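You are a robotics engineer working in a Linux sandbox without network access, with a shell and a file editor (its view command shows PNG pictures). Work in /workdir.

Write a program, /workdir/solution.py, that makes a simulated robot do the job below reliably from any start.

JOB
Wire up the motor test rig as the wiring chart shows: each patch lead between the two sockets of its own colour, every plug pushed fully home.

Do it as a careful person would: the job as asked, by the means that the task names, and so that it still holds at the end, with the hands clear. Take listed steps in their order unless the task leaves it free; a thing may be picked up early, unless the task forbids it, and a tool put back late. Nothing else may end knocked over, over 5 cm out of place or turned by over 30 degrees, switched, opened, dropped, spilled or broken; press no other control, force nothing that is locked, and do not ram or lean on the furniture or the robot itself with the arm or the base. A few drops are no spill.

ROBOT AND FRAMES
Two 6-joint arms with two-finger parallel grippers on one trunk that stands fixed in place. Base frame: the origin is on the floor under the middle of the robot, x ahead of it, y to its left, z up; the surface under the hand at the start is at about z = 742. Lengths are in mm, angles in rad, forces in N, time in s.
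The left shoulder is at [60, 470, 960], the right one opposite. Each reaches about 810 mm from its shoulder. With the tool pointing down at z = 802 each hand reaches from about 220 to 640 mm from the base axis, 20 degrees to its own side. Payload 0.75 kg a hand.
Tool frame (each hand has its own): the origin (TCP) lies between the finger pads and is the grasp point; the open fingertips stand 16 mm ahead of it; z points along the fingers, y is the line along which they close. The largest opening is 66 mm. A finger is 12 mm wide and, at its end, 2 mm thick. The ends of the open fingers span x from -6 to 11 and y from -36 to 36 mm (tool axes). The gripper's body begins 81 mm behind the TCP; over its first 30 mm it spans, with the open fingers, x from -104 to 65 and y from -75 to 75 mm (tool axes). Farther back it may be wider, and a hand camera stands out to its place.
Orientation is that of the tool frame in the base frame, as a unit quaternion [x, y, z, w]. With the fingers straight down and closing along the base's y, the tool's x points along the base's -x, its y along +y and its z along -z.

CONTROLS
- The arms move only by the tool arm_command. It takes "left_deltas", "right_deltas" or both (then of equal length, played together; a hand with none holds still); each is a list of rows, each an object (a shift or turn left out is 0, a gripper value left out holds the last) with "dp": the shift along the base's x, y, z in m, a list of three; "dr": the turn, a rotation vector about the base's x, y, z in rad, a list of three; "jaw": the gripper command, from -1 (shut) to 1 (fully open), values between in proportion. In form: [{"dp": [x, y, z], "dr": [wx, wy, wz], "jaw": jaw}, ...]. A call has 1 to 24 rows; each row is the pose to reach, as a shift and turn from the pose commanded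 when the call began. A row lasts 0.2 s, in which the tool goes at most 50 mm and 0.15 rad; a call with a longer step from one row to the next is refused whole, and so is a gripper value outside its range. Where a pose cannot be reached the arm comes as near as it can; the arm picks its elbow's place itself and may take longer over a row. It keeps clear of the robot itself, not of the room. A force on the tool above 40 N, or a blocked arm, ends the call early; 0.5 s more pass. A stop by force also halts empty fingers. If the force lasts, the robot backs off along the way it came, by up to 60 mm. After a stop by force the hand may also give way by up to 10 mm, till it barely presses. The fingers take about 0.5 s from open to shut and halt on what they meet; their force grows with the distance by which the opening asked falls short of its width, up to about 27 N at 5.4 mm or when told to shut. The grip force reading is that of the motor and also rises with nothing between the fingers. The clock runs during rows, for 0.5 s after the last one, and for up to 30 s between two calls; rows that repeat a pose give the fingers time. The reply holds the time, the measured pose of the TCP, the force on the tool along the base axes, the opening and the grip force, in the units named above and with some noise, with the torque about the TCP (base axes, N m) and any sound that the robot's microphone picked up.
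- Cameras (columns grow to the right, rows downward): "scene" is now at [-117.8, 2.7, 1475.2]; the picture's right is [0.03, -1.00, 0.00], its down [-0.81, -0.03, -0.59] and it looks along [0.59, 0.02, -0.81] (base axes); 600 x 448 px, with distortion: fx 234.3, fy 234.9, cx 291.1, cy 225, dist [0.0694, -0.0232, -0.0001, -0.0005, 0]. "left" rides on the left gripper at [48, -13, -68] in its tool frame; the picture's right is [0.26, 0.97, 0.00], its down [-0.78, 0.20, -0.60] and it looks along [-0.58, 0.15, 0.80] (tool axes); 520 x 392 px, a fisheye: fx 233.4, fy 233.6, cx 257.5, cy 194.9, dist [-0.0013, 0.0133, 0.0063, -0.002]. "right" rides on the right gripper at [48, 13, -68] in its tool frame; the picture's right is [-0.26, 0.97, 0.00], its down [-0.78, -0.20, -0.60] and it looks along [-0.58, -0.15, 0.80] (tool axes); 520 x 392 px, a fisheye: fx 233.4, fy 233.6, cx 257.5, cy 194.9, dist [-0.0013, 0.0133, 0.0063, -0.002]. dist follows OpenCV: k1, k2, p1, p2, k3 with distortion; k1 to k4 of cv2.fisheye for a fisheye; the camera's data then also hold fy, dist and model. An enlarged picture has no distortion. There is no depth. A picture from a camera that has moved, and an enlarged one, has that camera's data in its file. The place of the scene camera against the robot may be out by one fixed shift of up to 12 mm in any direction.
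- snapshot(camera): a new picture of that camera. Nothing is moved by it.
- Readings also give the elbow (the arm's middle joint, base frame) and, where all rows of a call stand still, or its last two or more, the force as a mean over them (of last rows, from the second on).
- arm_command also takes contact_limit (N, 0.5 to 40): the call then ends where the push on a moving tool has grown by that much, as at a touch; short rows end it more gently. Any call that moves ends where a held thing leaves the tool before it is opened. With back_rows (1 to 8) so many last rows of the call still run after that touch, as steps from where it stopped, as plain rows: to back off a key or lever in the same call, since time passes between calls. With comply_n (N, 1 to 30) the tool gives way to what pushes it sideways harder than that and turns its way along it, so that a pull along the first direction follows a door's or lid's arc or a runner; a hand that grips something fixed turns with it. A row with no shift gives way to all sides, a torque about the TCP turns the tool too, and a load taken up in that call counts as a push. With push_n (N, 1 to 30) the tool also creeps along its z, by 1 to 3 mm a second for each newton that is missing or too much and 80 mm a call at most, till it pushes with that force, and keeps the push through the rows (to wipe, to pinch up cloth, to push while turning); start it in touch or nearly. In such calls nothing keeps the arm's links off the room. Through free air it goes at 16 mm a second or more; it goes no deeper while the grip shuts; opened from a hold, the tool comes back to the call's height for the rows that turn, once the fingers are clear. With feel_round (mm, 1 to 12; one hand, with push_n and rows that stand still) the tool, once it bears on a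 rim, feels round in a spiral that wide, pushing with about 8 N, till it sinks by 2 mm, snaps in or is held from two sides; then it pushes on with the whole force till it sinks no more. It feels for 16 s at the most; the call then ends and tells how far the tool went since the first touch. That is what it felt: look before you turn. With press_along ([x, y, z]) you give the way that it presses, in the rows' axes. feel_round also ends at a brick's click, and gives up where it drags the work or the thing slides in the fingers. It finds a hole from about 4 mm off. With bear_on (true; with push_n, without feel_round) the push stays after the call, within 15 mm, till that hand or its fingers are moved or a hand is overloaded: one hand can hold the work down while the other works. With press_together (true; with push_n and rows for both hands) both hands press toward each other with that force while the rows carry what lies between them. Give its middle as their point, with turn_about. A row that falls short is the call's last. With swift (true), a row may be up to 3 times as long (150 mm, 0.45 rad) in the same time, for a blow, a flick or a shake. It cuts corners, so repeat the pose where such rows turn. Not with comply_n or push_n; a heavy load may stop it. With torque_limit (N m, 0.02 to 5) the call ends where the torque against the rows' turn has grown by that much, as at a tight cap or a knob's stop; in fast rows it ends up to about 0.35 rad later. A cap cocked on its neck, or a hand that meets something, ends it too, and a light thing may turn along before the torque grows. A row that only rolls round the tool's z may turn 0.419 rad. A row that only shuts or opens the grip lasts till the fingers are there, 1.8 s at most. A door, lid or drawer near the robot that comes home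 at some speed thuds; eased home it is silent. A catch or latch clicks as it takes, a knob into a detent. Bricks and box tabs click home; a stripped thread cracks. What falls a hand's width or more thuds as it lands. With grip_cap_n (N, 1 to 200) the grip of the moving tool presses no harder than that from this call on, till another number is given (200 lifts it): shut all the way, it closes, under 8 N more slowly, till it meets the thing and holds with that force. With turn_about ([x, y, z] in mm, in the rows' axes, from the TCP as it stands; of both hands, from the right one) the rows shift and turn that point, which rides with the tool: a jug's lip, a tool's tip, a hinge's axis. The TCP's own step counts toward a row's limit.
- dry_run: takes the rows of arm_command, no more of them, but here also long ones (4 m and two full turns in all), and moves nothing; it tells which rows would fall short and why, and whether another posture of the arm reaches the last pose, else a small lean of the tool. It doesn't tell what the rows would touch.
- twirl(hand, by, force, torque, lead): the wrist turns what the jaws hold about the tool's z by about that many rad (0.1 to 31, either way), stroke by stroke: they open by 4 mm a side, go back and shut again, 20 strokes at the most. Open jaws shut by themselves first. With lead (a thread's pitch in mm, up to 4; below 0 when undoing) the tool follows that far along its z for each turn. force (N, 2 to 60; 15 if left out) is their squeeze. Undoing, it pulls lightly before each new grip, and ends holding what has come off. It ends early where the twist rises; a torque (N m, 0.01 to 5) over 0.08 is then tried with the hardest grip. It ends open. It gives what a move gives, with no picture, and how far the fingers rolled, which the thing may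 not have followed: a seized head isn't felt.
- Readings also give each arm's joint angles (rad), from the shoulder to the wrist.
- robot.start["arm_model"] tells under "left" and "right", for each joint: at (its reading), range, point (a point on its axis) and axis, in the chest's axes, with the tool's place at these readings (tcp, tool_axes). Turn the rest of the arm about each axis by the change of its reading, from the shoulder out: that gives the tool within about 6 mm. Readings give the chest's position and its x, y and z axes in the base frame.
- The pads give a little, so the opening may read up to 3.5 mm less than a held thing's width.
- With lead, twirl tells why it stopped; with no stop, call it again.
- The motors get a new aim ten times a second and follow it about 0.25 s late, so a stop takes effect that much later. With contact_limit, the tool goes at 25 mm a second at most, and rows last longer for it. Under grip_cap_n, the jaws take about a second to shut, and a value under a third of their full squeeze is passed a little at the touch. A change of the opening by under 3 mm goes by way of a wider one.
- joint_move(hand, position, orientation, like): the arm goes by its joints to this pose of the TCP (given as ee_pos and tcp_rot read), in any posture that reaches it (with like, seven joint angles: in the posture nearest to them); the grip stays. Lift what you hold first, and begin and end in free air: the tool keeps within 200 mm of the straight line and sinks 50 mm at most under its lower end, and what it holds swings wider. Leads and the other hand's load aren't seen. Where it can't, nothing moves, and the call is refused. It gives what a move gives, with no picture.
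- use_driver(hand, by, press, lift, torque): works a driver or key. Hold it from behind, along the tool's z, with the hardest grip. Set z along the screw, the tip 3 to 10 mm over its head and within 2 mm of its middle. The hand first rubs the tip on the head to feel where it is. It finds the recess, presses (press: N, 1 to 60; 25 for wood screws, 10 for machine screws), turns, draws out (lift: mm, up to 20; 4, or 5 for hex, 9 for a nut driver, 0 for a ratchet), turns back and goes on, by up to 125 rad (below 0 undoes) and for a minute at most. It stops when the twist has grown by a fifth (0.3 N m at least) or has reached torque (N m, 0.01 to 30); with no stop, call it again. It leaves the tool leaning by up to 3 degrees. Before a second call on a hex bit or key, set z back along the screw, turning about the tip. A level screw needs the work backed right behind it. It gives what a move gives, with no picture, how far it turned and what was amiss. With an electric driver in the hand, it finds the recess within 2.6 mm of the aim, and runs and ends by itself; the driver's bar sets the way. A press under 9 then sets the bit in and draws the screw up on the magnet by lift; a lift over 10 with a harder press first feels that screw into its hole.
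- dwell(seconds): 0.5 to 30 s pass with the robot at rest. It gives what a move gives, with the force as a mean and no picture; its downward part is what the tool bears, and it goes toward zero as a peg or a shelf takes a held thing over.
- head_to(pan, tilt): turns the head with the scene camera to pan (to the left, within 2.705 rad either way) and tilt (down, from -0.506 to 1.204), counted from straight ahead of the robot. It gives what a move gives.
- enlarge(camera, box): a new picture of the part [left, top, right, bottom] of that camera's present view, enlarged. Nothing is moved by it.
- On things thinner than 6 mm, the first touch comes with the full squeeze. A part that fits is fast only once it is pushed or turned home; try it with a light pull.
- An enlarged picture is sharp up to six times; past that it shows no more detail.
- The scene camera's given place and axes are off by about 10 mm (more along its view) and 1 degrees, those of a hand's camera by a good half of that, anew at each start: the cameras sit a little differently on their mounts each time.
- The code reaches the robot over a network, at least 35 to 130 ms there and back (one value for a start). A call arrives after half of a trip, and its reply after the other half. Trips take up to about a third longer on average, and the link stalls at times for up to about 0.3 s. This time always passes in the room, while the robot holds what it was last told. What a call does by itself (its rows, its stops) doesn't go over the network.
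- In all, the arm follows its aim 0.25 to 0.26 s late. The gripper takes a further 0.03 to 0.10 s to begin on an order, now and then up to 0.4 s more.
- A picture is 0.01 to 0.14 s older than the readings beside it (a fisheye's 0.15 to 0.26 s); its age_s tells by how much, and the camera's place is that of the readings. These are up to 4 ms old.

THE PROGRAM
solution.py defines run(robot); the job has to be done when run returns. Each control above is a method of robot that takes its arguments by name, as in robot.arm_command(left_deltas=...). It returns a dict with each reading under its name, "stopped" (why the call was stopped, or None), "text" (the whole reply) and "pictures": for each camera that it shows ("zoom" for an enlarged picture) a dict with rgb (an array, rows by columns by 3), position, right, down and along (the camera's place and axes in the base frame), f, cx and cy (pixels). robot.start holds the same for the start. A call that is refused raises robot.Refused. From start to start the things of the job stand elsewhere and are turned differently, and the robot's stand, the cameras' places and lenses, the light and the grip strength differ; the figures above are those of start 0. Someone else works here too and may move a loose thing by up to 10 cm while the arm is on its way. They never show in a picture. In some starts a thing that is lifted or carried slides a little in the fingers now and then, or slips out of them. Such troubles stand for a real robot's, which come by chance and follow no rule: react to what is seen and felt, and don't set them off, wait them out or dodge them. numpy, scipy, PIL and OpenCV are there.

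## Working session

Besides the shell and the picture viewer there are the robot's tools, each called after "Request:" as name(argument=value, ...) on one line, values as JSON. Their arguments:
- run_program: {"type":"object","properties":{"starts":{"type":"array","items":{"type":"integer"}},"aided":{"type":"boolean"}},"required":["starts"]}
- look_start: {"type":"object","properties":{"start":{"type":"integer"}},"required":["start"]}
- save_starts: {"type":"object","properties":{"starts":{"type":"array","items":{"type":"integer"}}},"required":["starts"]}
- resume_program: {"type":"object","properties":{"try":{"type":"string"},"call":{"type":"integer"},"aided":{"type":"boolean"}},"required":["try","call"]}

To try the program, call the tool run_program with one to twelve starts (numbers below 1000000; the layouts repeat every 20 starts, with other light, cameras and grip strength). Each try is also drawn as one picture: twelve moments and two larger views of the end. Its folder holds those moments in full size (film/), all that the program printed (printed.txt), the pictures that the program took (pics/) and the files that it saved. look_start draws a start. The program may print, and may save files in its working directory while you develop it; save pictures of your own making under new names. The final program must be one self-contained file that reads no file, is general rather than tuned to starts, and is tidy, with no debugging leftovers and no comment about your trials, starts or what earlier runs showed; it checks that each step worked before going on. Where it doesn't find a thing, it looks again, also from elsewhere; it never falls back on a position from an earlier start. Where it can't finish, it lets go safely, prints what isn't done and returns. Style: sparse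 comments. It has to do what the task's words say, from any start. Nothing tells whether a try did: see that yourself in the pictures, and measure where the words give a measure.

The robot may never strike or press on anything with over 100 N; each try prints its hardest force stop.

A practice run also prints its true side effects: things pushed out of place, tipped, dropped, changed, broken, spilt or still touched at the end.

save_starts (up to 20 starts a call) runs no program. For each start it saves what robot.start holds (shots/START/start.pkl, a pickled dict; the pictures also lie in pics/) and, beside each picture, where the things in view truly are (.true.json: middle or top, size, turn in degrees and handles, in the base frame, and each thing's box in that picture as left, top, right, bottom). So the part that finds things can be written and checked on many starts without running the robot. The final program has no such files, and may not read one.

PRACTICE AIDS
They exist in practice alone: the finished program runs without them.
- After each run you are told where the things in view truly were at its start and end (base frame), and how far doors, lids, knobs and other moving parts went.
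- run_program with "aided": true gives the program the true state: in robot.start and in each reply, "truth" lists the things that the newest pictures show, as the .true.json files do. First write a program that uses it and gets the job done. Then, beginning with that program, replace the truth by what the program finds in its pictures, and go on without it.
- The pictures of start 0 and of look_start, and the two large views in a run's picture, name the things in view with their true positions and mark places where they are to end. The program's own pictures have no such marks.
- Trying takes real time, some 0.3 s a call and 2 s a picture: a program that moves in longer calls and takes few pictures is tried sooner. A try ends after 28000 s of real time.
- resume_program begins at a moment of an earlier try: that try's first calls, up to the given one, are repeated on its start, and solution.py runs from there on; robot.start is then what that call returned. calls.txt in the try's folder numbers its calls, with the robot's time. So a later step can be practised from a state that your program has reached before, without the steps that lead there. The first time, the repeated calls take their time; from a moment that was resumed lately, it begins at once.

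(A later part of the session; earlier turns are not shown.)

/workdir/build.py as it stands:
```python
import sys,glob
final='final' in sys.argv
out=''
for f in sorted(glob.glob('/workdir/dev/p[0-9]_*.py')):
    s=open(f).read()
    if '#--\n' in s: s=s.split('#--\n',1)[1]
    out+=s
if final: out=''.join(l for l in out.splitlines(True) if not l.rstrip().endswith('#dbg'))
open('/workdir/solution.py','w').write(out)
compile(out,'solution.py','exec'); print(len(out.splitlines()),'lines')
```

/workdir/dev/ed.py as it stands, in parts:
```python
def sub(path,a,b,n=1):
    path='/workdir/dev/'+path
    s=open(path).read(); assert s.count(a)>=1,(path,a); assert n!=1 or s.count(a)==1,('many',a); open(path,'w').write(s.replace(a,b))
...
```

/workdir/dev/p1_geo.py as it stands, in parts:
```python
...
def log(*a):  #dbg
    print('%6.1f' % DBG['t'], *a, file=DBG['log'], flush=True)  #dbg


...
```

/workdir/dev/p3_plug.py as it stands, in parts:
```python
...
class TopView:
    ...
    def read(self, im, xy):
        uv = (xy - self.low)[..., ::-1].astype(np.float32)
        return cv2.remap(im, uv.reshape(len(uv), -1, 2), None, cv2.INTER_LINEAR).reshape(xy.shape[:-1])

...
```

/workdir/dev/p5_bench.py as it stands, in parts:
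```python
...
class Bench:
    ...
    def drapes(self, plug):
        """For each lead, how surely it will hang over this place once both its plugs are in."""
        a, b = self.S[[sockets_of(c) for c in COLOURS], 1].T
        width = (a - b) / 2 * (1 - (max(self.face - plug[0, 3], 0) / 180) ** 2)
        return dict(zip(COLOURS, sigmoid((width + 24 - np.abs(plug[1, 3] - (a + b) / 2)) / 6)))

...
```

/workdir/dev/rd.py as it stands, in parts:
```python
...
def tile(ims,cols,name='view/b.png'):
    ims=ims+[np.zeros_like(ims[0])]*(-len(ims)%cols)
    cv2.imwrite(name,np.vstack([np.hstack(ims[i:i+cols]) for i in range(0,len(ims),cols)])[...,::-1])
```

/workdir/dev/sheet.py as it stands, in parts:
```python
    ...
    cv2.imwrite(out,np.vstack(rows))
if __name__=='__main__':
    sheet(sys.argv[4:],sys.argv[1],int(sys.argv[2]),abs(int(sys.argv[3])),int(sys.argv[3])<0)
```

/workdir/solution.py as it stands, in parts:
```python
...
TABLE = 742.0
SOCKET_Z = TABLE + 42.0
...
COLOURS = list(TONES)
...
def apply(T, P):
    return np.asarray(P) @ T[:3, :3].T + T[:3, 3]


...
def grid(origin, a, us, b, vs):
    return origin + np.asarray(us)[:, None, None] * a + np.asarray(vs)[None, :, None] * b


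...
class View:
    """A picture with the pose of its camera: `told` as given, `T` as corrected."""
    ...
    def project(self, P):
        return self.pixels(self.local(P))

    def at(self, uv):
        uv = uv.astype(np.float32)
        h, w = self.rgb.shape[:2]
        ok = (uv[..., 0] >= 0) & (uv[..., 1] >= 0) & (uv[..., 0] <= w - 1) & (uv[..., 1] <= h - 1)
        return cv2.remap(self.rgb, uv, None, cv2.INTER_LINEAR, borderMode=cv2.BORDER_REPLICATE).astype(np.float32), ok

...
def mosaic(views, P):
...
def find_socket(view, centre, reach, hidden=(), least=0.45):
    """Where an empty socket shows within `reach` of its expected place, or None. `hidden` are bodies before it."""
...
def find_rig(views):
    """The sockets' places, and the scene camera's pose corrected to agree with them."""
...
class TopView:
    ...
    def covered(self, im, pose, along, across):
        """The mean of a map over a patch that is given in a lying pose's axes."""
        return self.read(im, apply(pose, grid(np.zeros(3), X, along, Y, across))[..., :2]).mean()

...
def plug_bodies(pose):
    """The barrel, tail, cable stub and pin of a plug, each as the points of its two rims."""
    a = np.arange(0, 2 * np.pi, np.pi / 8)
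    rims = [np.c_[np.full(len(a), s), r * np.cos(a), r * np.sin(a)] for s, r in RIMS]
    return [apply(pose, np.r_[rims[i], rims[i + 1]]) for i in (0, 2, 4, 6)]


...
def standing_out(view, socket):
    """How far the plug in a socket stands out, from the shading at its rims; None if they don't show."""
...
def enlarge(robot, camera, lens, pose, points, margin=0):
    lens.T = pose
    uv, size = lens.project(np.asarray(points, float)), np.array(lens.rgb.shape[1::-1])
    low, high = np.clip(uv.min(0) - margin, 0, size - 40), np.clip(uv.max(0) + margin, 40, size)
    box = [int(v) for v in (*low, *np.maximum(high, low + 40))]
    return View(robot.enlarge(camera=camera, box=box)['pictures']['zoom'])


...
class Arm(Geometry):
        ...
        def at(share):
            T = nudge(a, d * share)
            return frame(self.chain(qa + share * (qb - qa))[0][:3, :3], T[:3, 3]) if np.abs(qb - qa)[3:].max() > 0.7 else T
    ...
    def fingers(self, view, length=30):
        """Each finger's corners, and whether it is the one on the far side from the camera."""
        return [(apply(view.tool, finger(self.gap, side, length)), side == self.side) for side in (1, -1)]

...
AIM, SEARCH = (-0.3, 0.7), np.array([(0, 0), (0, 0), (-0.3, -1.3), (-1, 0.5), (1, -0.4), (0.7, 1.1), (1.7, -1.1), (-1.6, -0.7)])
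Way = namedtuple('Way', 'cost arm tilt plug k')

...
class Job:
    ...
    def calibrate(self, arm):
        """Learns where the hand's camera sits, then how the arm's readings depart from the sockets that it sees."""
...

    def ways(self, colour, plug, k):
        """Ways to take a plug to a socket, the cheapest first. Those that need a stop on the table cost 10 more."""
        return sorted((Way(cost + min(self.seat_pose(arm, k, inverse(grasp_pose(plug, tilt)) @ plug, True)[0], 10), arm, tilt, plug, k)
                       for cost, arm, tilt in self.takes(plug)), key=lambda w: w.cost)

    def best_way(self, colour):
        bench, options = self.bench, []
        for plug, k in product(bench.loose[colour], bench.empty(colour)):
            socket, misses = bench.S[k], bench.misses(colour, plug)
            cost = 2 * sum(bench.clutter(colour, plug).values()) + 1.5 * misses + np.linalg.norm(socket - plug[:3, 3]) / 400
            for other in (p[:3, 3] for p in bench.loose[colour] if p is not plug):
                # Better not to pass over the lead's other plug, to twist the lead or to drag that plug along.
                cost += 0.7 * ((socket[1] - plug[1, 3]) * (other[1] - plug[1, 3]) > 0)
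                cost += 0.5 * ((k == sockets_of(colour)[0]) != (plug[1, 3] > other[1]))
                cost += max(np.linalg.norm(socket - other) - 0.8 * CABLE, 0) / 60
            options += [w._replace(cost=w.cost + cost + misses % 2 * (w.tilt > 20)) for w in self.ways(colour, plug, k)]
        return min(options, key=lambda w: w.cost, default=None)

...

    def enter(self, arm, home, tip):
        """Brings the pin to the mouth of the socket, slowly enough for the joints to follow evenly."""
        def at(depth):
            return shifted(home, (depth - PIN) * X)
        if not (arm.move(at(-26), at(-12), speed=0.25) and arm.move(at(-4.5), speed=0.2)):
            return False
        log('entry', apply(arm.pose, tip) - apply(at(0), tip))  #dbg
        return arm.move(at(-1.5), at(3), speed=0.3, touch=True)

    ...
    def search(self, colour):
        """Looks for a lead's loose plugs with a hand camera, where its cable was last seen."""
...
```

```bash
cd /workdir && sed -n 291,540p dev/p6_job.py
```

```text
            dy, dz = AIM + change * (2 if found is None else 1)
            home, tip = shifted(seat, socket - bench.S[k] + [0, dy * arm.side, dz]) @ inverse(held), apply(held, PIN_END * X)
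            entered = self.enter(arm, home, tip)
            first = apply(arm.pose, tip) - socket  #dbg
            depth = self.push_home(arm, home, tip) if entered else 0
            note('entry', trace=[first, apply(arm.pose, tip) - socket], tool=arm.pose, held=held, socket=socket, q=arm.q, k=k, off=(dy * arm.side, dz), hand=arm.hand, snapped=arm.snapped, found=found)  #dbg
            if depth > 7 and not arm.snapped and holds_plug(arm):
                # It may have slid in the fingers instead of going in.
                held = self.in_hand(arm, colour, held)[1]
                depth = (apply(arm.pose @ held, PIN_END * X) - socket)[0]
            if arm.snapped or depth > 7:
                self.let_go(arm, LET_GO)
                bench.filled.add(k)
                if arm.snapped:
                    bench.note_push(k)
                return True
            arm.move(shifted(home, -(PIN + 14) * X), speed=0.5, touch=True, rest=0)
            if not (entered and holds_plug(arm)):
                log('lost at entry', arm.gap)  #dbg
                break
        return False

    def put_down(self, arm, k, tilt, tangle=None):
        """Lays the held plug in a free place from which it can be taken to its socket, or else far from a tangle."""
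        bench, colour = self.bench, SOCKETS[k][0]
        spots = [lying(x, y, yaw) for x, y, yaw in product((330, 365, 400), bench.middle + np.arange(-440, 441, 20), (0, 0.7, -0.7))
                 if bench.top.on_table((x, y), 55)]
        spots = [s for s in spots if all(np.linalg.norm(apply(s, TAIL_END * X) - a) < 0.8 * CABLE for a in bench.anchors(colour))]
        spots.sort(key=lambda s: bench.crowding(colour, s) + (0 if tangle is None else abs(np.linalg.norm(s[:3, 3] - tangle) - 540) / 20))
        spots = [s for s in spots if self.reach_cost(arm, s, tilt) < np.inf]
        spot = next((s for s in spots[:40] if tangle is None and self.ways(colour, s, k)[0].cost < 10), spots[0] if spots else None)
        log('put down', None if spot is None else (spot[:2, 3], heading(spot)))  #dbg
        if spot is not None:
            self.carry(arm, shifted(grasp_pose(spot, tilt), 15 * Z))
        self.release(arm)

    def fetch(self, way):
        arm, colour = way.arm, SOCKETS[way.k][0]
        log('== way', colour, 'cost %.1f' % way.cost, way.plug[:2, 3], '%.0f' % np.degrees(heading(way.plug)), 'to', way.k, self.bench.S[way.k, 1].round(), arm.hand, way.tilt)  #dbg
        arm.snapped = False
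        held = self.pick(arm, colour, way.plug, way.tilt)
        if held is None:
            self.bench.missed.append((colour, way.plug[:3, 3]))
            return False
        done = self.plug_in(arm, way.k, held)
        if not done and holds_plug(arm):
            self.put_down(arm, way.k, way.tilt)
            self.stuck[colour] -= way.cost > 10
        elif not done:
            self.let_go(arm, OPEN)
        arm.learn()
        return done

    def plan_tug(self, colour, plug, need):
        """The best pull on a plug's cable that an arm can make. The greater the need, the worse it may be."""
        bench, takes = self.bench, {}
        limit = bench.crowding(colour, plug) - 0.5 + min(max(need - 1, 0), 1.5)
        best = bench.crowding(colour, plug) - 0.7 + need, None
        for cost, pose, pull, rest in sorted(bench.pulls(colour, plug), key=lambda o: o[0])[:400]:
            if cost > best[0]:
                break
            if bench.crowding(colour, rest) > limit:
                continue
            if id(pose) not in takes:
                takes[id(pose)] = [(facing, *take) for facing in (pose, pose @ frame(rot(Z * np.pi))) for take in self.takes(facing)]
            for facing, dear, arm, tilt in sorted(takes[id(pose)], key=lambda t: t[1]):
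                if self.reach_cost(arm, shifted(facing, pull), tilt) < np.inf:
                    direct = any(w.cost < 10 for k in bench.empty(colour) for w in self.ways(colour, rest, k))
                    best = min(best, (cost + dear / 2 + 2 * (not direct), (arm, facing, tilt, pull, rest)), key=lambda o: o[0])
                    break
        DBG['tugcost'] = best[0]  #dbg
        return best[1]

    def tug(self, colour, plug, need):
        """Draws a plug into the open by its cable. Returns whether there was a way to try it."""
        plan = self.plan_tug(colour, plug, need)
        if plan is None:
            log('no tug', colour, need)  #dbg
            return False
        arm, place, tilt, pull, rest = plan
        log('== tug', colour, need, place[:2, 3].round(), pull[:2].round(), arm.hand, tilt, 'plug', plug[:2, 3].round(), 'to', rest[:2, 3].round())  #dbg
        grasp = grasp_pose(place @ frame(p=3 * X), tilt)
        self.bench.missed.append((colour, place[:3, 3]))
        if self.hover(arm, grasp):
            if self.descend(arm, grasp, 16, 2):
                arm.grip(0)
                log('tug grip', arm.gap, 'tip z %.1f' % (apply(arm.pose, [6, 0, 16])[2] - TABLE))  #dbg
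                for part in np.linspace(0, pull, int(np.linalg.norm(pull) / 20) + 2):
                    if not (0.6 < arm.gap < 4.5 and arm.move(shifted(grasp, part + 6 * Z), rest=0, touch=True)):
                        break
                log('tugged', arm.gap, arm.pose[:3, 3] - grasp[:3, 3], arm.force)  #dbg
            self.let_go(arm, 16)
        return True

    def make_room(self, colour):
        """Draws back a loose plug over which this lead is going to hang. Returns whether there was one."""
        bench = self.bench
        plugs = [(c, p) for c in COLOURS for p in bench.loose[c] if c != colour and p[0, 3] > bench.face - 135 and bench.drapes(p)[colour] > 0.5]
        for other, plug in sorted(plugs, key=lambda o: o[1][0, 3]):
            self.moves[other] += 1
            if self.moves[other] < 4 and self.tug(other, plug, 0):
                return True
        return False

    def take_seated(self, k, out):
        """Takes hold of a plug in its socket. Returns the arm, its lean and the plug's pose in the tool frame, or None."""
        plug = frame(p=self.bench.S[k] - (BARREL_END + out) * X)
        options = [(cost + dear, arm, tilt, seat, held) for tilt, dear in TILTS.items() for held in [inverse(grasp_pose(plug, tilt)) @ plug]
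                   for arm in self.arms for cost, seat in [self.seat_pose(arm, k, held)]]
        cost, arm, tilt, seat, held = min(options, key=lambda o: o[0])
        log('== again', k, out, cost, arm.hand)  #dbg
        grasp = shifted(seat @ inverse(held), -out * X)
        if cost < np.inf and self.hover(arm, grasp):
            if self.descend(arm, shifted(grasp, 0.5 * Z), LET_GO, 1):
                arm.grip(0)
                log('shut', arm.gap, arm.pose[:3, 3] - grasp[:3, 3], arm.force)  #dbg
                if holds_plug(arm):
                    return arm, tilt, held
            self.let_go(arm, LET_GO)
        return None

    def unplug(self, k, out, tangle=None):
        arm, tilt, _ = self.take_seated(k, out) or [None] * 3
        if arm is None:
            return
        if arm.move(shifted(arm.pose, -(PIN + 25) * X), speed=0.2, touch=True) and holds_plug(arm):
            log('PULLED OUT', k)  #dbg
            self.bench.note_empty(k)
            self.put_down(arm, k, tilt, tangle)
        else:
            self.bench.pushed.discard(k)
            self.let_go(arm, LET_GO)

    def push_again(self, k):
        """Pushes a plug in its socket home. One that stays well out is laid down for a fresh start."""
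        self.pushes[k] += 1
        out = (self.bench.stands[k] or [3])[-1]
        if self.pushes[k] == 3 and k in self.bench.pushed and out > 1.8:
            return self.unplug(k, out)
        arm, _, held = self.take_seated(k, out) or [None] * 3
        if arm is not None:
            self.push_home(arm, shifted(arm.pose, out * X), apply(held, PIN_END * X))
            self.bench.note_push(k)
            self.let_go(arm, LET_GO)

    def haul(self, colour, way):
        """Draws a whole lead out of a tangle by one plug, away from the other."""
        bench = self.bench
        self.hauls[colour] += 1
        log('== haul', colour)  #dbg
        seated = [k for k in sockets_of(colour) if k in bench.filled]
        other = next((p for p in bench.loose[colour] if seated or p is not way.plug), bench.guess_plug(colour))
        if seated:
            self.unplug(seated[0], 0, other[:3, 3])
        elif self.pick(way.arm, colour, way.plug, way.tilt) is not None:
            self.put_down(way.arm, way.k, way.tilt, other[:3, 3])

    def search(self, colour):
        """Looks for a lead's loose plugs with a hand camera, where its cable was last seen."""
        bench = self.bench
        x, y, _ = bench.guess_plug(colour)[:3, 3]
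        pose = frame(attitude(0, 0), (np.clip(x - 40, 260, bench.face - 110), np.clip(y, bench.middle - 400, bench.middle + 400), 900))
        arm = min(self.arms, key=lambda a: a.strain(pose))
        if arm.strain(pose) < np.inf and arm.move(pose, gap=66, rest=2):
            found = bench.find_plugs(colour, TopView([arm.snapshot()], (x - 120, y - 120), (x + 120, y + 120)))
            log('search', colour, x, y, [p[:2, 3] for p in found])  #dbg
            bench.loose[colour] = found or bench.loose[colour]
        self.park()

    def secure(self, limit):
        """Pushes home one of the plugs that stand out by more than the limit. Returns whether there was one."""
        proud = [k for k in self.bench.proud(limit) if self.pushes[k] < 5]
        if proud:
            self.push_again(proud[0])
        return bool(proud)

    def step(self):
        """Does the next thing that is needed. Returns False when there is none, or none that can be done."""
        bench = self.bench
        if self.secure(4):
            return True
        order = bench.order([c for c in COLOURS if self.fails[c] >= 4])
        log('order', order)  #dbg
        for colour in (c for c in order if self.fails[c] < 14):
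            if self.make_room(colour):
                return True
            if not bench.loose[colour]:
                self.search(colour)
            way = self.best_way(colour)
            self.fails[colour] += 1
            fails, plugs = self.fails[colour], bench.loose[colour]
            if fails > 10 and self.hauls[colour] < 3 and (way or bench.anchors(colour)):
                self.haul(colour, way)
                self.fails[colour], self.stuck[colour] = 4, 0
                return True
            if way is None:
                plugs, need = (plugs or [bench.guess_plug(colour)])[::(-1) ** fails], fails + 3
            elif self.stuck[colour] > 1:
                plugs, need = [way.plug], fails + 1
            else:
                plugs, need = [p for p in plugs if fails % 4 and bench.overhung(colour, p)], 1
            if any(self.tug(colour, plug, need) for plug in plugs):
                self.stuck[colour] = 0
                return True
            if way is not None:
                self.stuck[colour] += 1
                if self.fetch(way):
                    self.fails[colour] = self.stuck[colour] = 0
                return True
        return self.secure(1) or any(self.fails[c] < 14 for c in order)

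    def work(self):
        """Returns what is left undone."""
        self.park()
        if not self.bench.survey():
            return ['everything: the rig was not found']
        self.arms = [arm for arm in self.arms if self.calibrate(arm) or self.calibrate(arm)]
        self.bench.look()
        for _ in range(110):
            if not self.step():
                break
            if DBG['t'] > 2000: log('CAP'); break  #dbg
            self.park()
            self.bench.look()
        return ([f'the {c} lead is not plugged in' for c in COLOURS if self.bench.empty(c)]
                + [f'a {SOCKETS[k][0]} plug may not be fully home' for k in self.bench.proud()])


def run(robot):
    DBG['file'], DBG['log'] = open('notes.pkl', 'wb'), open('log.txt', 'w')  #dbg
    job = Job(robot)
    try:
        undone = job.work()
    except robot.Refused as refusal:
        undone = [f'the rest of the wiring: {refusal}']
        with suppress(robot.Refused):
            for arm in job.arms:
                arm.start_afresh()
                job.release(arm)
            job.park()
    print('Not done: ' + '; '.join(undone) if undone else 'All nine leads are plugged in.')
```

```bash
cd /workdir && python3 - <<'E'
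import glob,re,numpy as np
F=[];G=[]
for f in sorted(glob.glob('runs/03[23]_*/log.txt')):
    L=open(f).read().splitlines()
    for i,l in enumerate(L):
        if 'down miss' in l:
            v=[np.array(x.split(),float) for x in re.findall(r'\[([^\]]*)\]',l)]
            F.append((np.linalg.norm(v[1]),v[1][2],f,l))
        if ' shut ' in l:
            v=[np.array(x.split(),float) for x in re.findall(r'\[([^\]]*)\]',l)]
            G.append((np.linalg.norm(v[1]),v[1][2],f,l))
for A in (F,G):
    a=np.array([x[0] for x in A]); print(len(a),np.percentile(a,[10,50,75,90,97,99,100]).round(1))
    for x in sorted(A,key=lambda x:-x[0])[:8]: print(x[2][5:-8],x[3])
E
ls runs/033_start104 runs/033_start104/pics | head -30; cat dev/g6.py; cat dev/rd.py
```

```text
652 [ 5.1  9.5 12.3 16.1 22.6 30.  35.2]
033_start105  695.2 down miss [-1.51 -0.76  1.49] tip z 1.5 [-19.7 -10.4  27.2]
032_start102  106.4 down miss [ 0.09 -1.47  1.72] tip z 1.8 [-18.4   9.7  27.3]
032_start102  792.7 down miss [-0.75 -1.8   1.45] tip z 1.5 [-18.2   4.5  28.6]
033_start111  451.4 down miss [2.59 1.03 2.2 ] tip z 2.3 [-11.7  16.7  27. ]
033_start104 1142.4 down miss [-1.22  0.05  0.57] tip z 0.6 [-18.   -3.8  27.3]
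033_start103  739.5 down miss [0.75 0.32 2.69] tip z 2.7 [-15.1  -8.2  27.1]
033_start104  792.5 down miss [0.26 4.72 9.62] tip z 9.7 [-13.2 -10.9  26.8]
032_start102  652.3 down miss [0.49 1.41 1.86] tip z 1.9 [-15.4  -7.4  22.5]
492 [ 3.   5.2  6.8  8.2 10.3 12.6 19.1]
033_start104 1144.3 shut 10.2 [-0.29 -2.78  0.76] [-10.91  -3.57  15.21]
033_start108  725.6 shut 10.0 [ 2.23  0.56 -1.16] [-9.11 -3.07 11.72]
033_start106  736.1 shut 10.0 [-1.17 -1.47  0.57] [-8.78 -1.23 12.03]
033_start108  765.1 shut 10.0 [ 2.09 -1.43  0.05] [-7.86 -2.07 11.41]
032_start5008  776.5 shut 10.2 [ 0.19 -1.69  1.07] [-7.87 -2.41 10.01]
033_start104  338.1 shut 9.9 [ 4.27 -1.79  2.18] [-6.49  2.84 10.43]
033_start106  172.9 shut 10.0 [-0.09 -1.22  1.31] [-6.5  10.18  2.55]
032_start102  794.6 shut 9.9 [-0.44 -0.61  1.4 ] [-6.89  2.52  9.41]
runs/033_start104:
calls.txt
film
film.png
log.txt
notes.pkl
pics
printed.txt
solution.py

runs/033_start104/pics:
000_left.json
000_left.png
000_right.json
000_right.png
000_scene.json
000_scene.png
005_scene.json
005_scene.png
006_zoom.json
006_zoom.png
007_zoom.json
007_zoom.png
008_zoom.json
008_zoom.png
010_zoom.json
010_zoom.png
013_left.json
013_left.png
015_left.json
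import sys; sys.path.insert(0,'dev')
from rd import *
# close view of the sockets in the last look: g6.py run[:idx] ...
ims=[]
for a in sys.argv[1:]:
    run,*i=a.split(':'); d=list(notes('runs/'+run,('look',)))[int(i[0]) if i else -1][2]
    S=d['S']; mid=S[:,1].mean()
    P=grid(np.array([S[0,0]+20,S[0,1]+20,SOCKET_Z]),-X,np.arange(0,90,0.4),-Y,np.arange(0,640,0.4))
    im,_=mosaic(d['views'],P)
    im=np.clip(255*(im/255)**0.8,0,255).astype(np.uint8).copy()
    for k,s in enumerate(S):
        st=d['stands'].get(k) or [np.nan]
        cv2.putText(im,'%.1f'%st[-1],(int((S[0,1]+20-s[1])/0.4)-14,14),0,0.5,(255,0,255),1,cv2.LINE_AA)
    cv2.putText(im,a,(5,220),0,0.6,(255,0,255),1,cv2.LINE_AA)
    ims.append(im)
tile(ims,1)
import pickle,glob,sys
from p6_job import *
def V(d):
    v=View.__new__(View); v.__dict__.update(d); return v
def notes(path,kinds=None):
    f=open(path+'/notes.pkl','rb')
    while True:
        try: k,t,d=pickle.load(f)
        except Exception: return
        if kinds and k not in kinds: continue
        for a in d:
            if isinstance(d[a],dict) and d[a].get('isview'): d[a]=V(d[a])
            if a=='views': d[a]=[V(w) for w in d[a]]
        yield k,t,d
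def draw(view,poses,size=330,text='',flip=True,extra=()):
    im=np.clip(255*(view.rgb/255.)**0.8,0,255).astype(np.uint8).copy()
    for pose,col in poses:
        if pose is None: continue
        P,n,_=outline(view,pose)
        for p in view.project(apply(pose,np.r_[P,[[PIN_END,0,0]]])): cv2.circle(im,tuple(map(int,np.round(p))),2,col,-1)
    for P in extra:
        if P is not None: cv2.drawMarker(im,tuple(map(int,np.round(view.project(P)))),(0,255,255),0,14,1)
    if flip: im=im[::-1,::-1]
    k=size/max(im.shape[:2]); im=cv2.resize(im,None,fx=k,fy=k,interpolation=cv2.INTER_AREA)
    out=np.zeros((size,size,3),np.uint8); out[:im.shape[0],:im.shape[1]]=im[:size,:size]
    cv2.putText(out,text,(3,size-6),0,0.45,(255,0,255),1,cv2.LINE_AA); return out
def tile(ims,cols,name='view/b.png'):
    ims=ims+[np.zeros_like(ims[0])]*(-len(ims)%cols)
    cv2.imwrite(name,np.vstack([np.hstack(ims[i:i+cols]) for i in range(0,len(ims),cols)])[...,::-1])
```

```bash
cd /workdir && python3 build.py final && grep -n "DBG\|log(\|note(\|pickle\|open(\|#dbg\|print" solution.py; grep -n "#" solution.py; python3 - <<'E'
import ast,builtins,collections
src=open('/workdir/solution.py').read(); t=ast.parse(src)
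names=collections.Counter(); attrs=collections.Counter(); astore=collections.Counter()
for n in ast.walk(t):
    if isinstance(n,ast.Name) and isinstance(n.ctx,ast.Load): names[n.id]+=1
    if isinstance(n,ast.Attribute):
        (attrs if isinstance(n.ctx,ast.Load) else astore)[n.attr]+=1
top=set()
for n in t.body:
    if isinstance(n,(ast.FunctionDef,ast.ClassDef)): top.add(n.name)
    elif isinstance(n,ast.Assign):
        for x in ast.walk(n):
            if isinstance(x,ast.Name) and isinstance(x.ctx,ast.Store): top.add(x.id)
    elif isinstance(n,(ast.Import,ast.ImportFrom)):
        for a in n.names: top.add(a.asname or a.name)
print('unused top',[x for x in top if not names[x]])
print('unread attrs',[x for x in astore if not attrs[x]])
for c in t.body:
    if isinstance(c,ast.ClassDef):
        print(c.name,'unused methods',[f.name for f in c.body if isinstance(f,ast.FunctionDef) and not attrs[f.name] and f.name!='__init__'])
for f in ast.walk(t):
    if isinstance(f,ast.FunctionDef):
        st={x.id for x in ast.walk(f) if isinstance(x,ast.Name) and isinstance(x.ctx,ast.Store)}|{a.arg for x in ast.walk(f) if isinstance(x,ast.arguments) for a in x.args+([x.vararg] if x.vararg else [])+x.kwonlyargs}|{x.name for x in ast.walk(f) if isinstance(x,ast.FunctionDef)}|{x.name for x in ast.walk(f) if isinstance(x,ast.ExceptHandler)}
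        ld={x.id for x in ast.walk(f) if isinstance(x,ast.Name) and isinstance(x.ctx,ast.Load)}
        u=[x for x in st-ld if x not in('_','self',f.name)]
        if u: print(f.name,'unused',u)
        if f in t.body or any(f in c.body for c in t.body if isinstance(c,ast.ClassDef)):
            und=[x for x in ld-st-top if not hasattr(builtins,x)]
            if und: print(f.name,'undefined',und)
print(max(len(l) for l in src.splitlines()), sum(len(l)>140 for l in src.splitlines()))
E
cat runs/033_start104/pics/006_zoom.json; ls runs/033_start104/pics | tail -8
```

```text
1494 lines
144:    tint = np.log(c[:, ::2] / c[:, 1:2])
152:    v = np.log(rgb / mat + 0.1) - np.float32(np.log(1.1))
644:        near, far = (np.log(view.sample(P + d * X)[0].mean(-1) + 15) for d in (-0.8, 0.8))
1494:    print('Not done: ' + '; '.join(undone) if undone else 'All nine leads are plugged in.')
10:# Lengths in mm. The world frame is the base frame, tied to the rig as the scene camera sees it.
19:# A plug's frame lies in the middle of its barrel, with x toward the pin.
25:# Log colour against the mat: red - green, blue - green, lightness.
30:# The colours whose shaded side or edge can pass for another one.
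176:    like['yellow'] += (rgb[..., :2].min(-1) > 240) & (rgb[..., 2] < 185)  # its gloss in an overexposed picture
337:    # Base shift, joint offsets, joint give under load, joint gains, camera shift and turn.
440:# Points of a plug seen from above: along, across, whether they show its colour, weight.
645:        score += np.tanh(sign * np.median(near - far, 1) / 0.45)  # no single edge is enough: it may be a cable's
825:        self.filled, self.pushed = set(), set()  # sockets with a plug; those where it was pushed home
826:        self.stands = defaultdict(list)  # for each socket: how far its plug has seemed to stand out
827:        self.missed = []  # colour and place of each plug that wasn't taken up
1010:TILTS = {30: 0, 22: 0.3, 38: 0.4, 15: 0.6, 45: 1, 8: 1.2}  # leans of the hand, with their costs
1011:# Where the pin is aimed against the middle of a socket, and how the aim is varied after a miss: outward and upward.
1121:                # Better not to pass over the lead's other plug, to twist the lead or to drag that plug along.
1260:            # Stand back and a little aside, so that the camera sees both the plug and the socket.
1277:                # It may have slid in the fingers instead of going in.
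unused top ['run']
unread attrs []
View unused methods []
Geometry unused methods []
TopView unused methods []
Arm unused methods []
Bench unused methods []
Job unused methods []
ways unused ['colour']
enter unused ['tip']
tug unused ['rest']
152 6
{"position": [-116.1, 0.1, 1477.1], "right": [0.0006, -1.0, 0.0], "down": [-0.7946, -0.0005, -0.6071], "along": [0.6071, 0.0004, -0.7946], "f": 1131.4, "cx": 757.6, "cy": 194.5, "age_s": 0.139}812_zoom.json
812_zoom.png
828_zoom.json
828_zoom.png
829_zoom.json
829_zoom.png
830_zoom.json
830_zoom.png
```

```bash
cd /workdir && cat dev/ed.py && python3 - <<'E'
import sys; sys.path.insert(0,'dev')
from ed import sub
sub('p6_job.py',"def ways(self, colour, plug, k):","def ways(self, plug, k):")
sub('p6_job.py',"self.ways(colour, plug, k)]","self.ways(plug, k)]")
sub('p6_job.py',"self.ways(colour, s, k)","self.ways(s, k)")
sub('p6_job.py',"self.ways(colour, rest, k)","self.ways(rest, k)")
sub('p6_job.py',"def enter(self, arm, home, tip):","def enter(self, arm, home):")
sub('p6_job.py',"        log('entry', apply(arm.pose, tip) - apply(at(0), tip))  #dbg\n","")
sub('p6_job.py',"self.enter(arm, home, tip)","self.enter(arm, home)")
sub('p6_job.py',"(arm, facing, tilt, pull, rest)), key","(arm, facing, tilt, pull)), key")
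sub('p6_job.py',"arm, place, tilt, pull, rest = plan","arm, place, tilt, pull = plan")
sub('p6_job.py',", 'to', rest[:2, 3].round())  #dbg",")  #dbg")
sub('p6_job.py',"""or self.calibrate(arm)]
""","""or self.calibrate(arm)]
        if not self.arms:
            return ['everything: neither hand camera showed the fingertips and the sockets']
""")
E
python3 build.py final && awk 'length>140 {print FILENAME": "FNR": "length": "$0}' solution.py; grep -n "ways(" solution.py
cat > dev/g7.py <<'E'
import sys,json,re; sys.path.insert(0,'dev')
from rd import *
from PIL import Image
# close view of the sockets in the last look, from the saved pictures: g7.py run ...
def load(f):
    d=json.load(open(f[:-4]+'.json')); d['rgb']=np.array(Image.open(f).convert('RGB')); return View(d)
def looks(run):
    fs=sorted(glob.glob('runs/'+run+'/pics/*_zoom.png'),key=lambda f:int(re.search(r'(\d+)_zoom',f).group(1)))
    fs=[f for f in fs if json.load(open(f[:-4]+'.json'))['position'][2]>1400]
    return [fs[i:i+3] for i in range(0,len(fs),3)]
def rig(run):
    L=looks(run)
    for l in L:
        r=find_rig([load(f) for f in l])
        if r: return L,r[0],r[1]
if __name__=='__main__':
  ims=[]
  for a in sys.argv[1:]:
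    run,*i=a.split(':'); L,S,eye=rig(run)
    views=[load(f) for f in L[int(i[0]) if i else -1]]
    for v in views: v.T=eye
    P=grid(np.array([S[0,0]+20,S[0,1]+20,SOCKET_Z]),-X,np.arange(0,90,0.4),-Y,np.arange(0,640,0.4))
    im,_=mosaic(views,P)
    im=np.clip(255*(im/255)**0.8,0,255).astype(np.uint8).copy()
    for k,s in enumerate(S):
        v=min(views,key=lambda v: np.abs(v.project(s)/v.rgb.shape[1::-1]-0.5).max())
        st=standing_out(v,s)
        cv2.putText(im,'%.1f'%(np.nan if st is None else st),(int((S[0,1]+20-s[1])/0.4)-14,14),0,0.5,(255,0,255),1,cv2.LINE_AA)
    cv2.putText(im,a+' looks %d'%len(L),(5,220),0,0.6,(255,0,255),1,cv2.LINE_AA)
    ims.append(im)
  tile(ims,1)
E
python3 dev/g7.py 033_start104 033_start108
```

```text
def sub(path,a,b,n=1):
    path='/workdir/dev/'+path
    s=open(path).read(); assert s.count(a)>=1,(path,a); assert n!=1 or s.count(a)==1,('many',a); open(path,'w').write(s.replace(a,b))
def cut(path,a,b,new=''):
    path='/workdir/dev/'+path
    s=open(path).read(); i=s.index(a); j=s.index(b,i) if b else len(s); open(path,'w').write(s[:i]+new+s[j:])
1496 lines
solution.py: 830: 143:         views = [enlarge(self.robot, 'scene', self.lens, self.eye, [[x, y + d, z] for x, z in ((230, TABLE), (580, 820)) for d in (-200, 200)])
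solution.py: 917: 142:         return {c: 8 * self.top.covered(m, plug, np.arange(-12, 11, 2), np.arange(-12, 13)) for c, m in self.top.solid.items() if c != colour}
solution.py: 940: 144:         leads, own = (self.top.covered(m, plug, np.arange(-36, 37, 3), np.arange(-20, 21, 2)) for m in (self.top.leads, self.top.solid[colour]))
solution.py: 1220: 152:         for x, z, pitch in ((0, 0, 0), (5, 0, 0), (-5, 0, 0), (0, 0, 0.2), (0, 0, -0.2), (0, -4, 0), (0, 4, 0), (0, 0, 0.4), (0, 0, -0.4), (-10, 0, 0)):
solution.py: 1266: 141:             found = find_socket(view, bench.S[k], 6, [corners for corners, _ in arm.fingers(view, 48)] + plug_bodies(view.tool @ held), 0.62)
solution.py: 1359: 145:         plugs = [(c, p) for c in COLOURS for p in bench.loose[c] if c != colour and p[0, 3] > bench.face - 135 and bench.drapes(p)[colour] > 0.5]
1110:    def ways(self, plug, k):
1125:            options += [w._replace(cost=w.cost + cost + misses % 2 * (w.tilt > 20)) for w in self.ways(plug, k)]
1299:        spot = next((s for s in spots[:40] if tangle is None and self.ways(s, k)[0].cost < 10), spots[0] if spots else None)
1334:                    direct = any(w.cost < 10 for k in bench.empty(colour) for w in self.ways(rest, k))
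```

View /workdir/view/b.png

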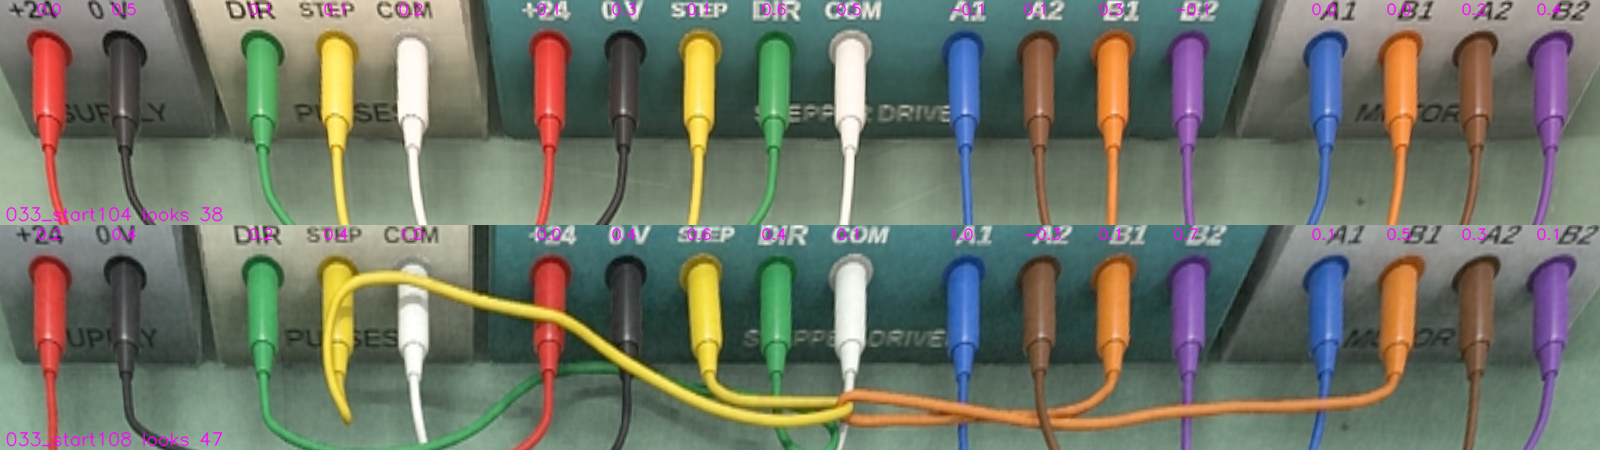

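```bash
cd /workdir && python3 - <<'E'
import sys; sys.path.insert(0,'dev')
from ed import sub
sub('p5_bench.py',"""        views = [enlarge(self.robot, 'scene', self.lens, self.eye, [[x, y + d, z] for x, z in ((230, TABLE), (580, 820)) for d in (-200, 200)])
                 for y in self.middle + np.array([330, 0, -330])]
""","""        corners = np.array([[x, self.middle + y, z] for x, z in ((230, TABLE), (580, 820)) for y in (-200, 200)])
        views = [enlarge(self.robot, 'scene', self.lens, self.eye, corners + y * Y) for y in (330, 0, -330)]
""")
sub('p5_bench.py',"""        return {c: 8 * self.top.covered(m, plug, np.arange(-12, 11, 2), np.arange(-12, 13)) for c, m in self.top.solid.items() if c != colour}
""","""        patch = np.arange(-12, 11, 2), np.arange(-12, 13)
        return {c: 8 * self.top.covered(m, plug, *patch) for c, m in self.top.solid.items() if c != colour}
""")
sub('p5_bench.py',"""        leads, own = (self.top.covered(m, plug, np.arange(-36, 37, 3), np.arange(-20, 21, 2)) for m in (self.top.leads, self.top.solid[colour]))
""","""        patch = np.arange(-36, 37, 3), np.arange(-20, 21, 2)
        leads, own = (self.top.covered(m, plug, *patch) for m in (self.top.leads, self.top.solid[colour]))
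""")
sub('p6_job.py',"""        for x, z, pitch in ((0, 0, 0), (5, 0, 0), (-5, 0, 0), (0, 0, 0.2), (0, 0, -0.2), (0, -4, 0), (0, 4, 0), (0, 0, 0.4), (0, 0, -0.4), (-10, 0, 0)):
""","""        for x, z, pitch in SLIPS:
""")
sub('p6_job.py',"""Way = namedtuple(""","""# How a plug may have slipped in the fingers: along itself, upward, and in pitch.
SLIPS = (0, 0, 0), (5, 0, 0), (-5, 0, 0), (0, 0, 0.2), (0, 0, -0.2), (0, -4, 0), (0, 4, 0), (0, 0, 0.4), (0, 0, -0.4), (-10, 0, 0)
Way = namedtuple(""")
sub('p6_job.py',"""            found = find_socket(view, bench.S[k], 6, [corners for corners, _ in arm.fingers(view, 48)] + plug_bodies(view.tool @ held), 0.62)
""","""            hidden = [corners for corners, _ in arm.fingers(view, 48)] + plug_bodies(view.tool @ held)
            found = find_socket(view, bench.S[k], 6, hidden, 0.62)
""")
sub('p6_job.py',"""        plugs = [(c, p) for c in COLOURS for p in bench.loose[c] if c != colour and p[0, 3] > bench.face - 135 and bench.drapes(p)[colour] > 0.5]
""","""        plugs = [(c, p) for c in COLOURS for p in bench.loose[c]
                 if c != colour and p[0, 3] > bench.face - 135 and bench.drapes(p)[colour] > 0.5]
""")
E
python3 build.py final && awk 'length>140' solution.py | wc -l; cp solution.py dev/old/final_034.py; mkdir -p dev/old/p034 && cp dev/p[0-9]_*.py dev/old/p034/; python3 -c "
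import importlib.util
s=importlib.util.spec_from_file_location('s','solution.py'); m=importlib.util.module_from_spec(s); s.loader.exec_module(m); print(m.run)"
```

```text
1502 lines
0
<function run at 0x7fc017df0e00>
```

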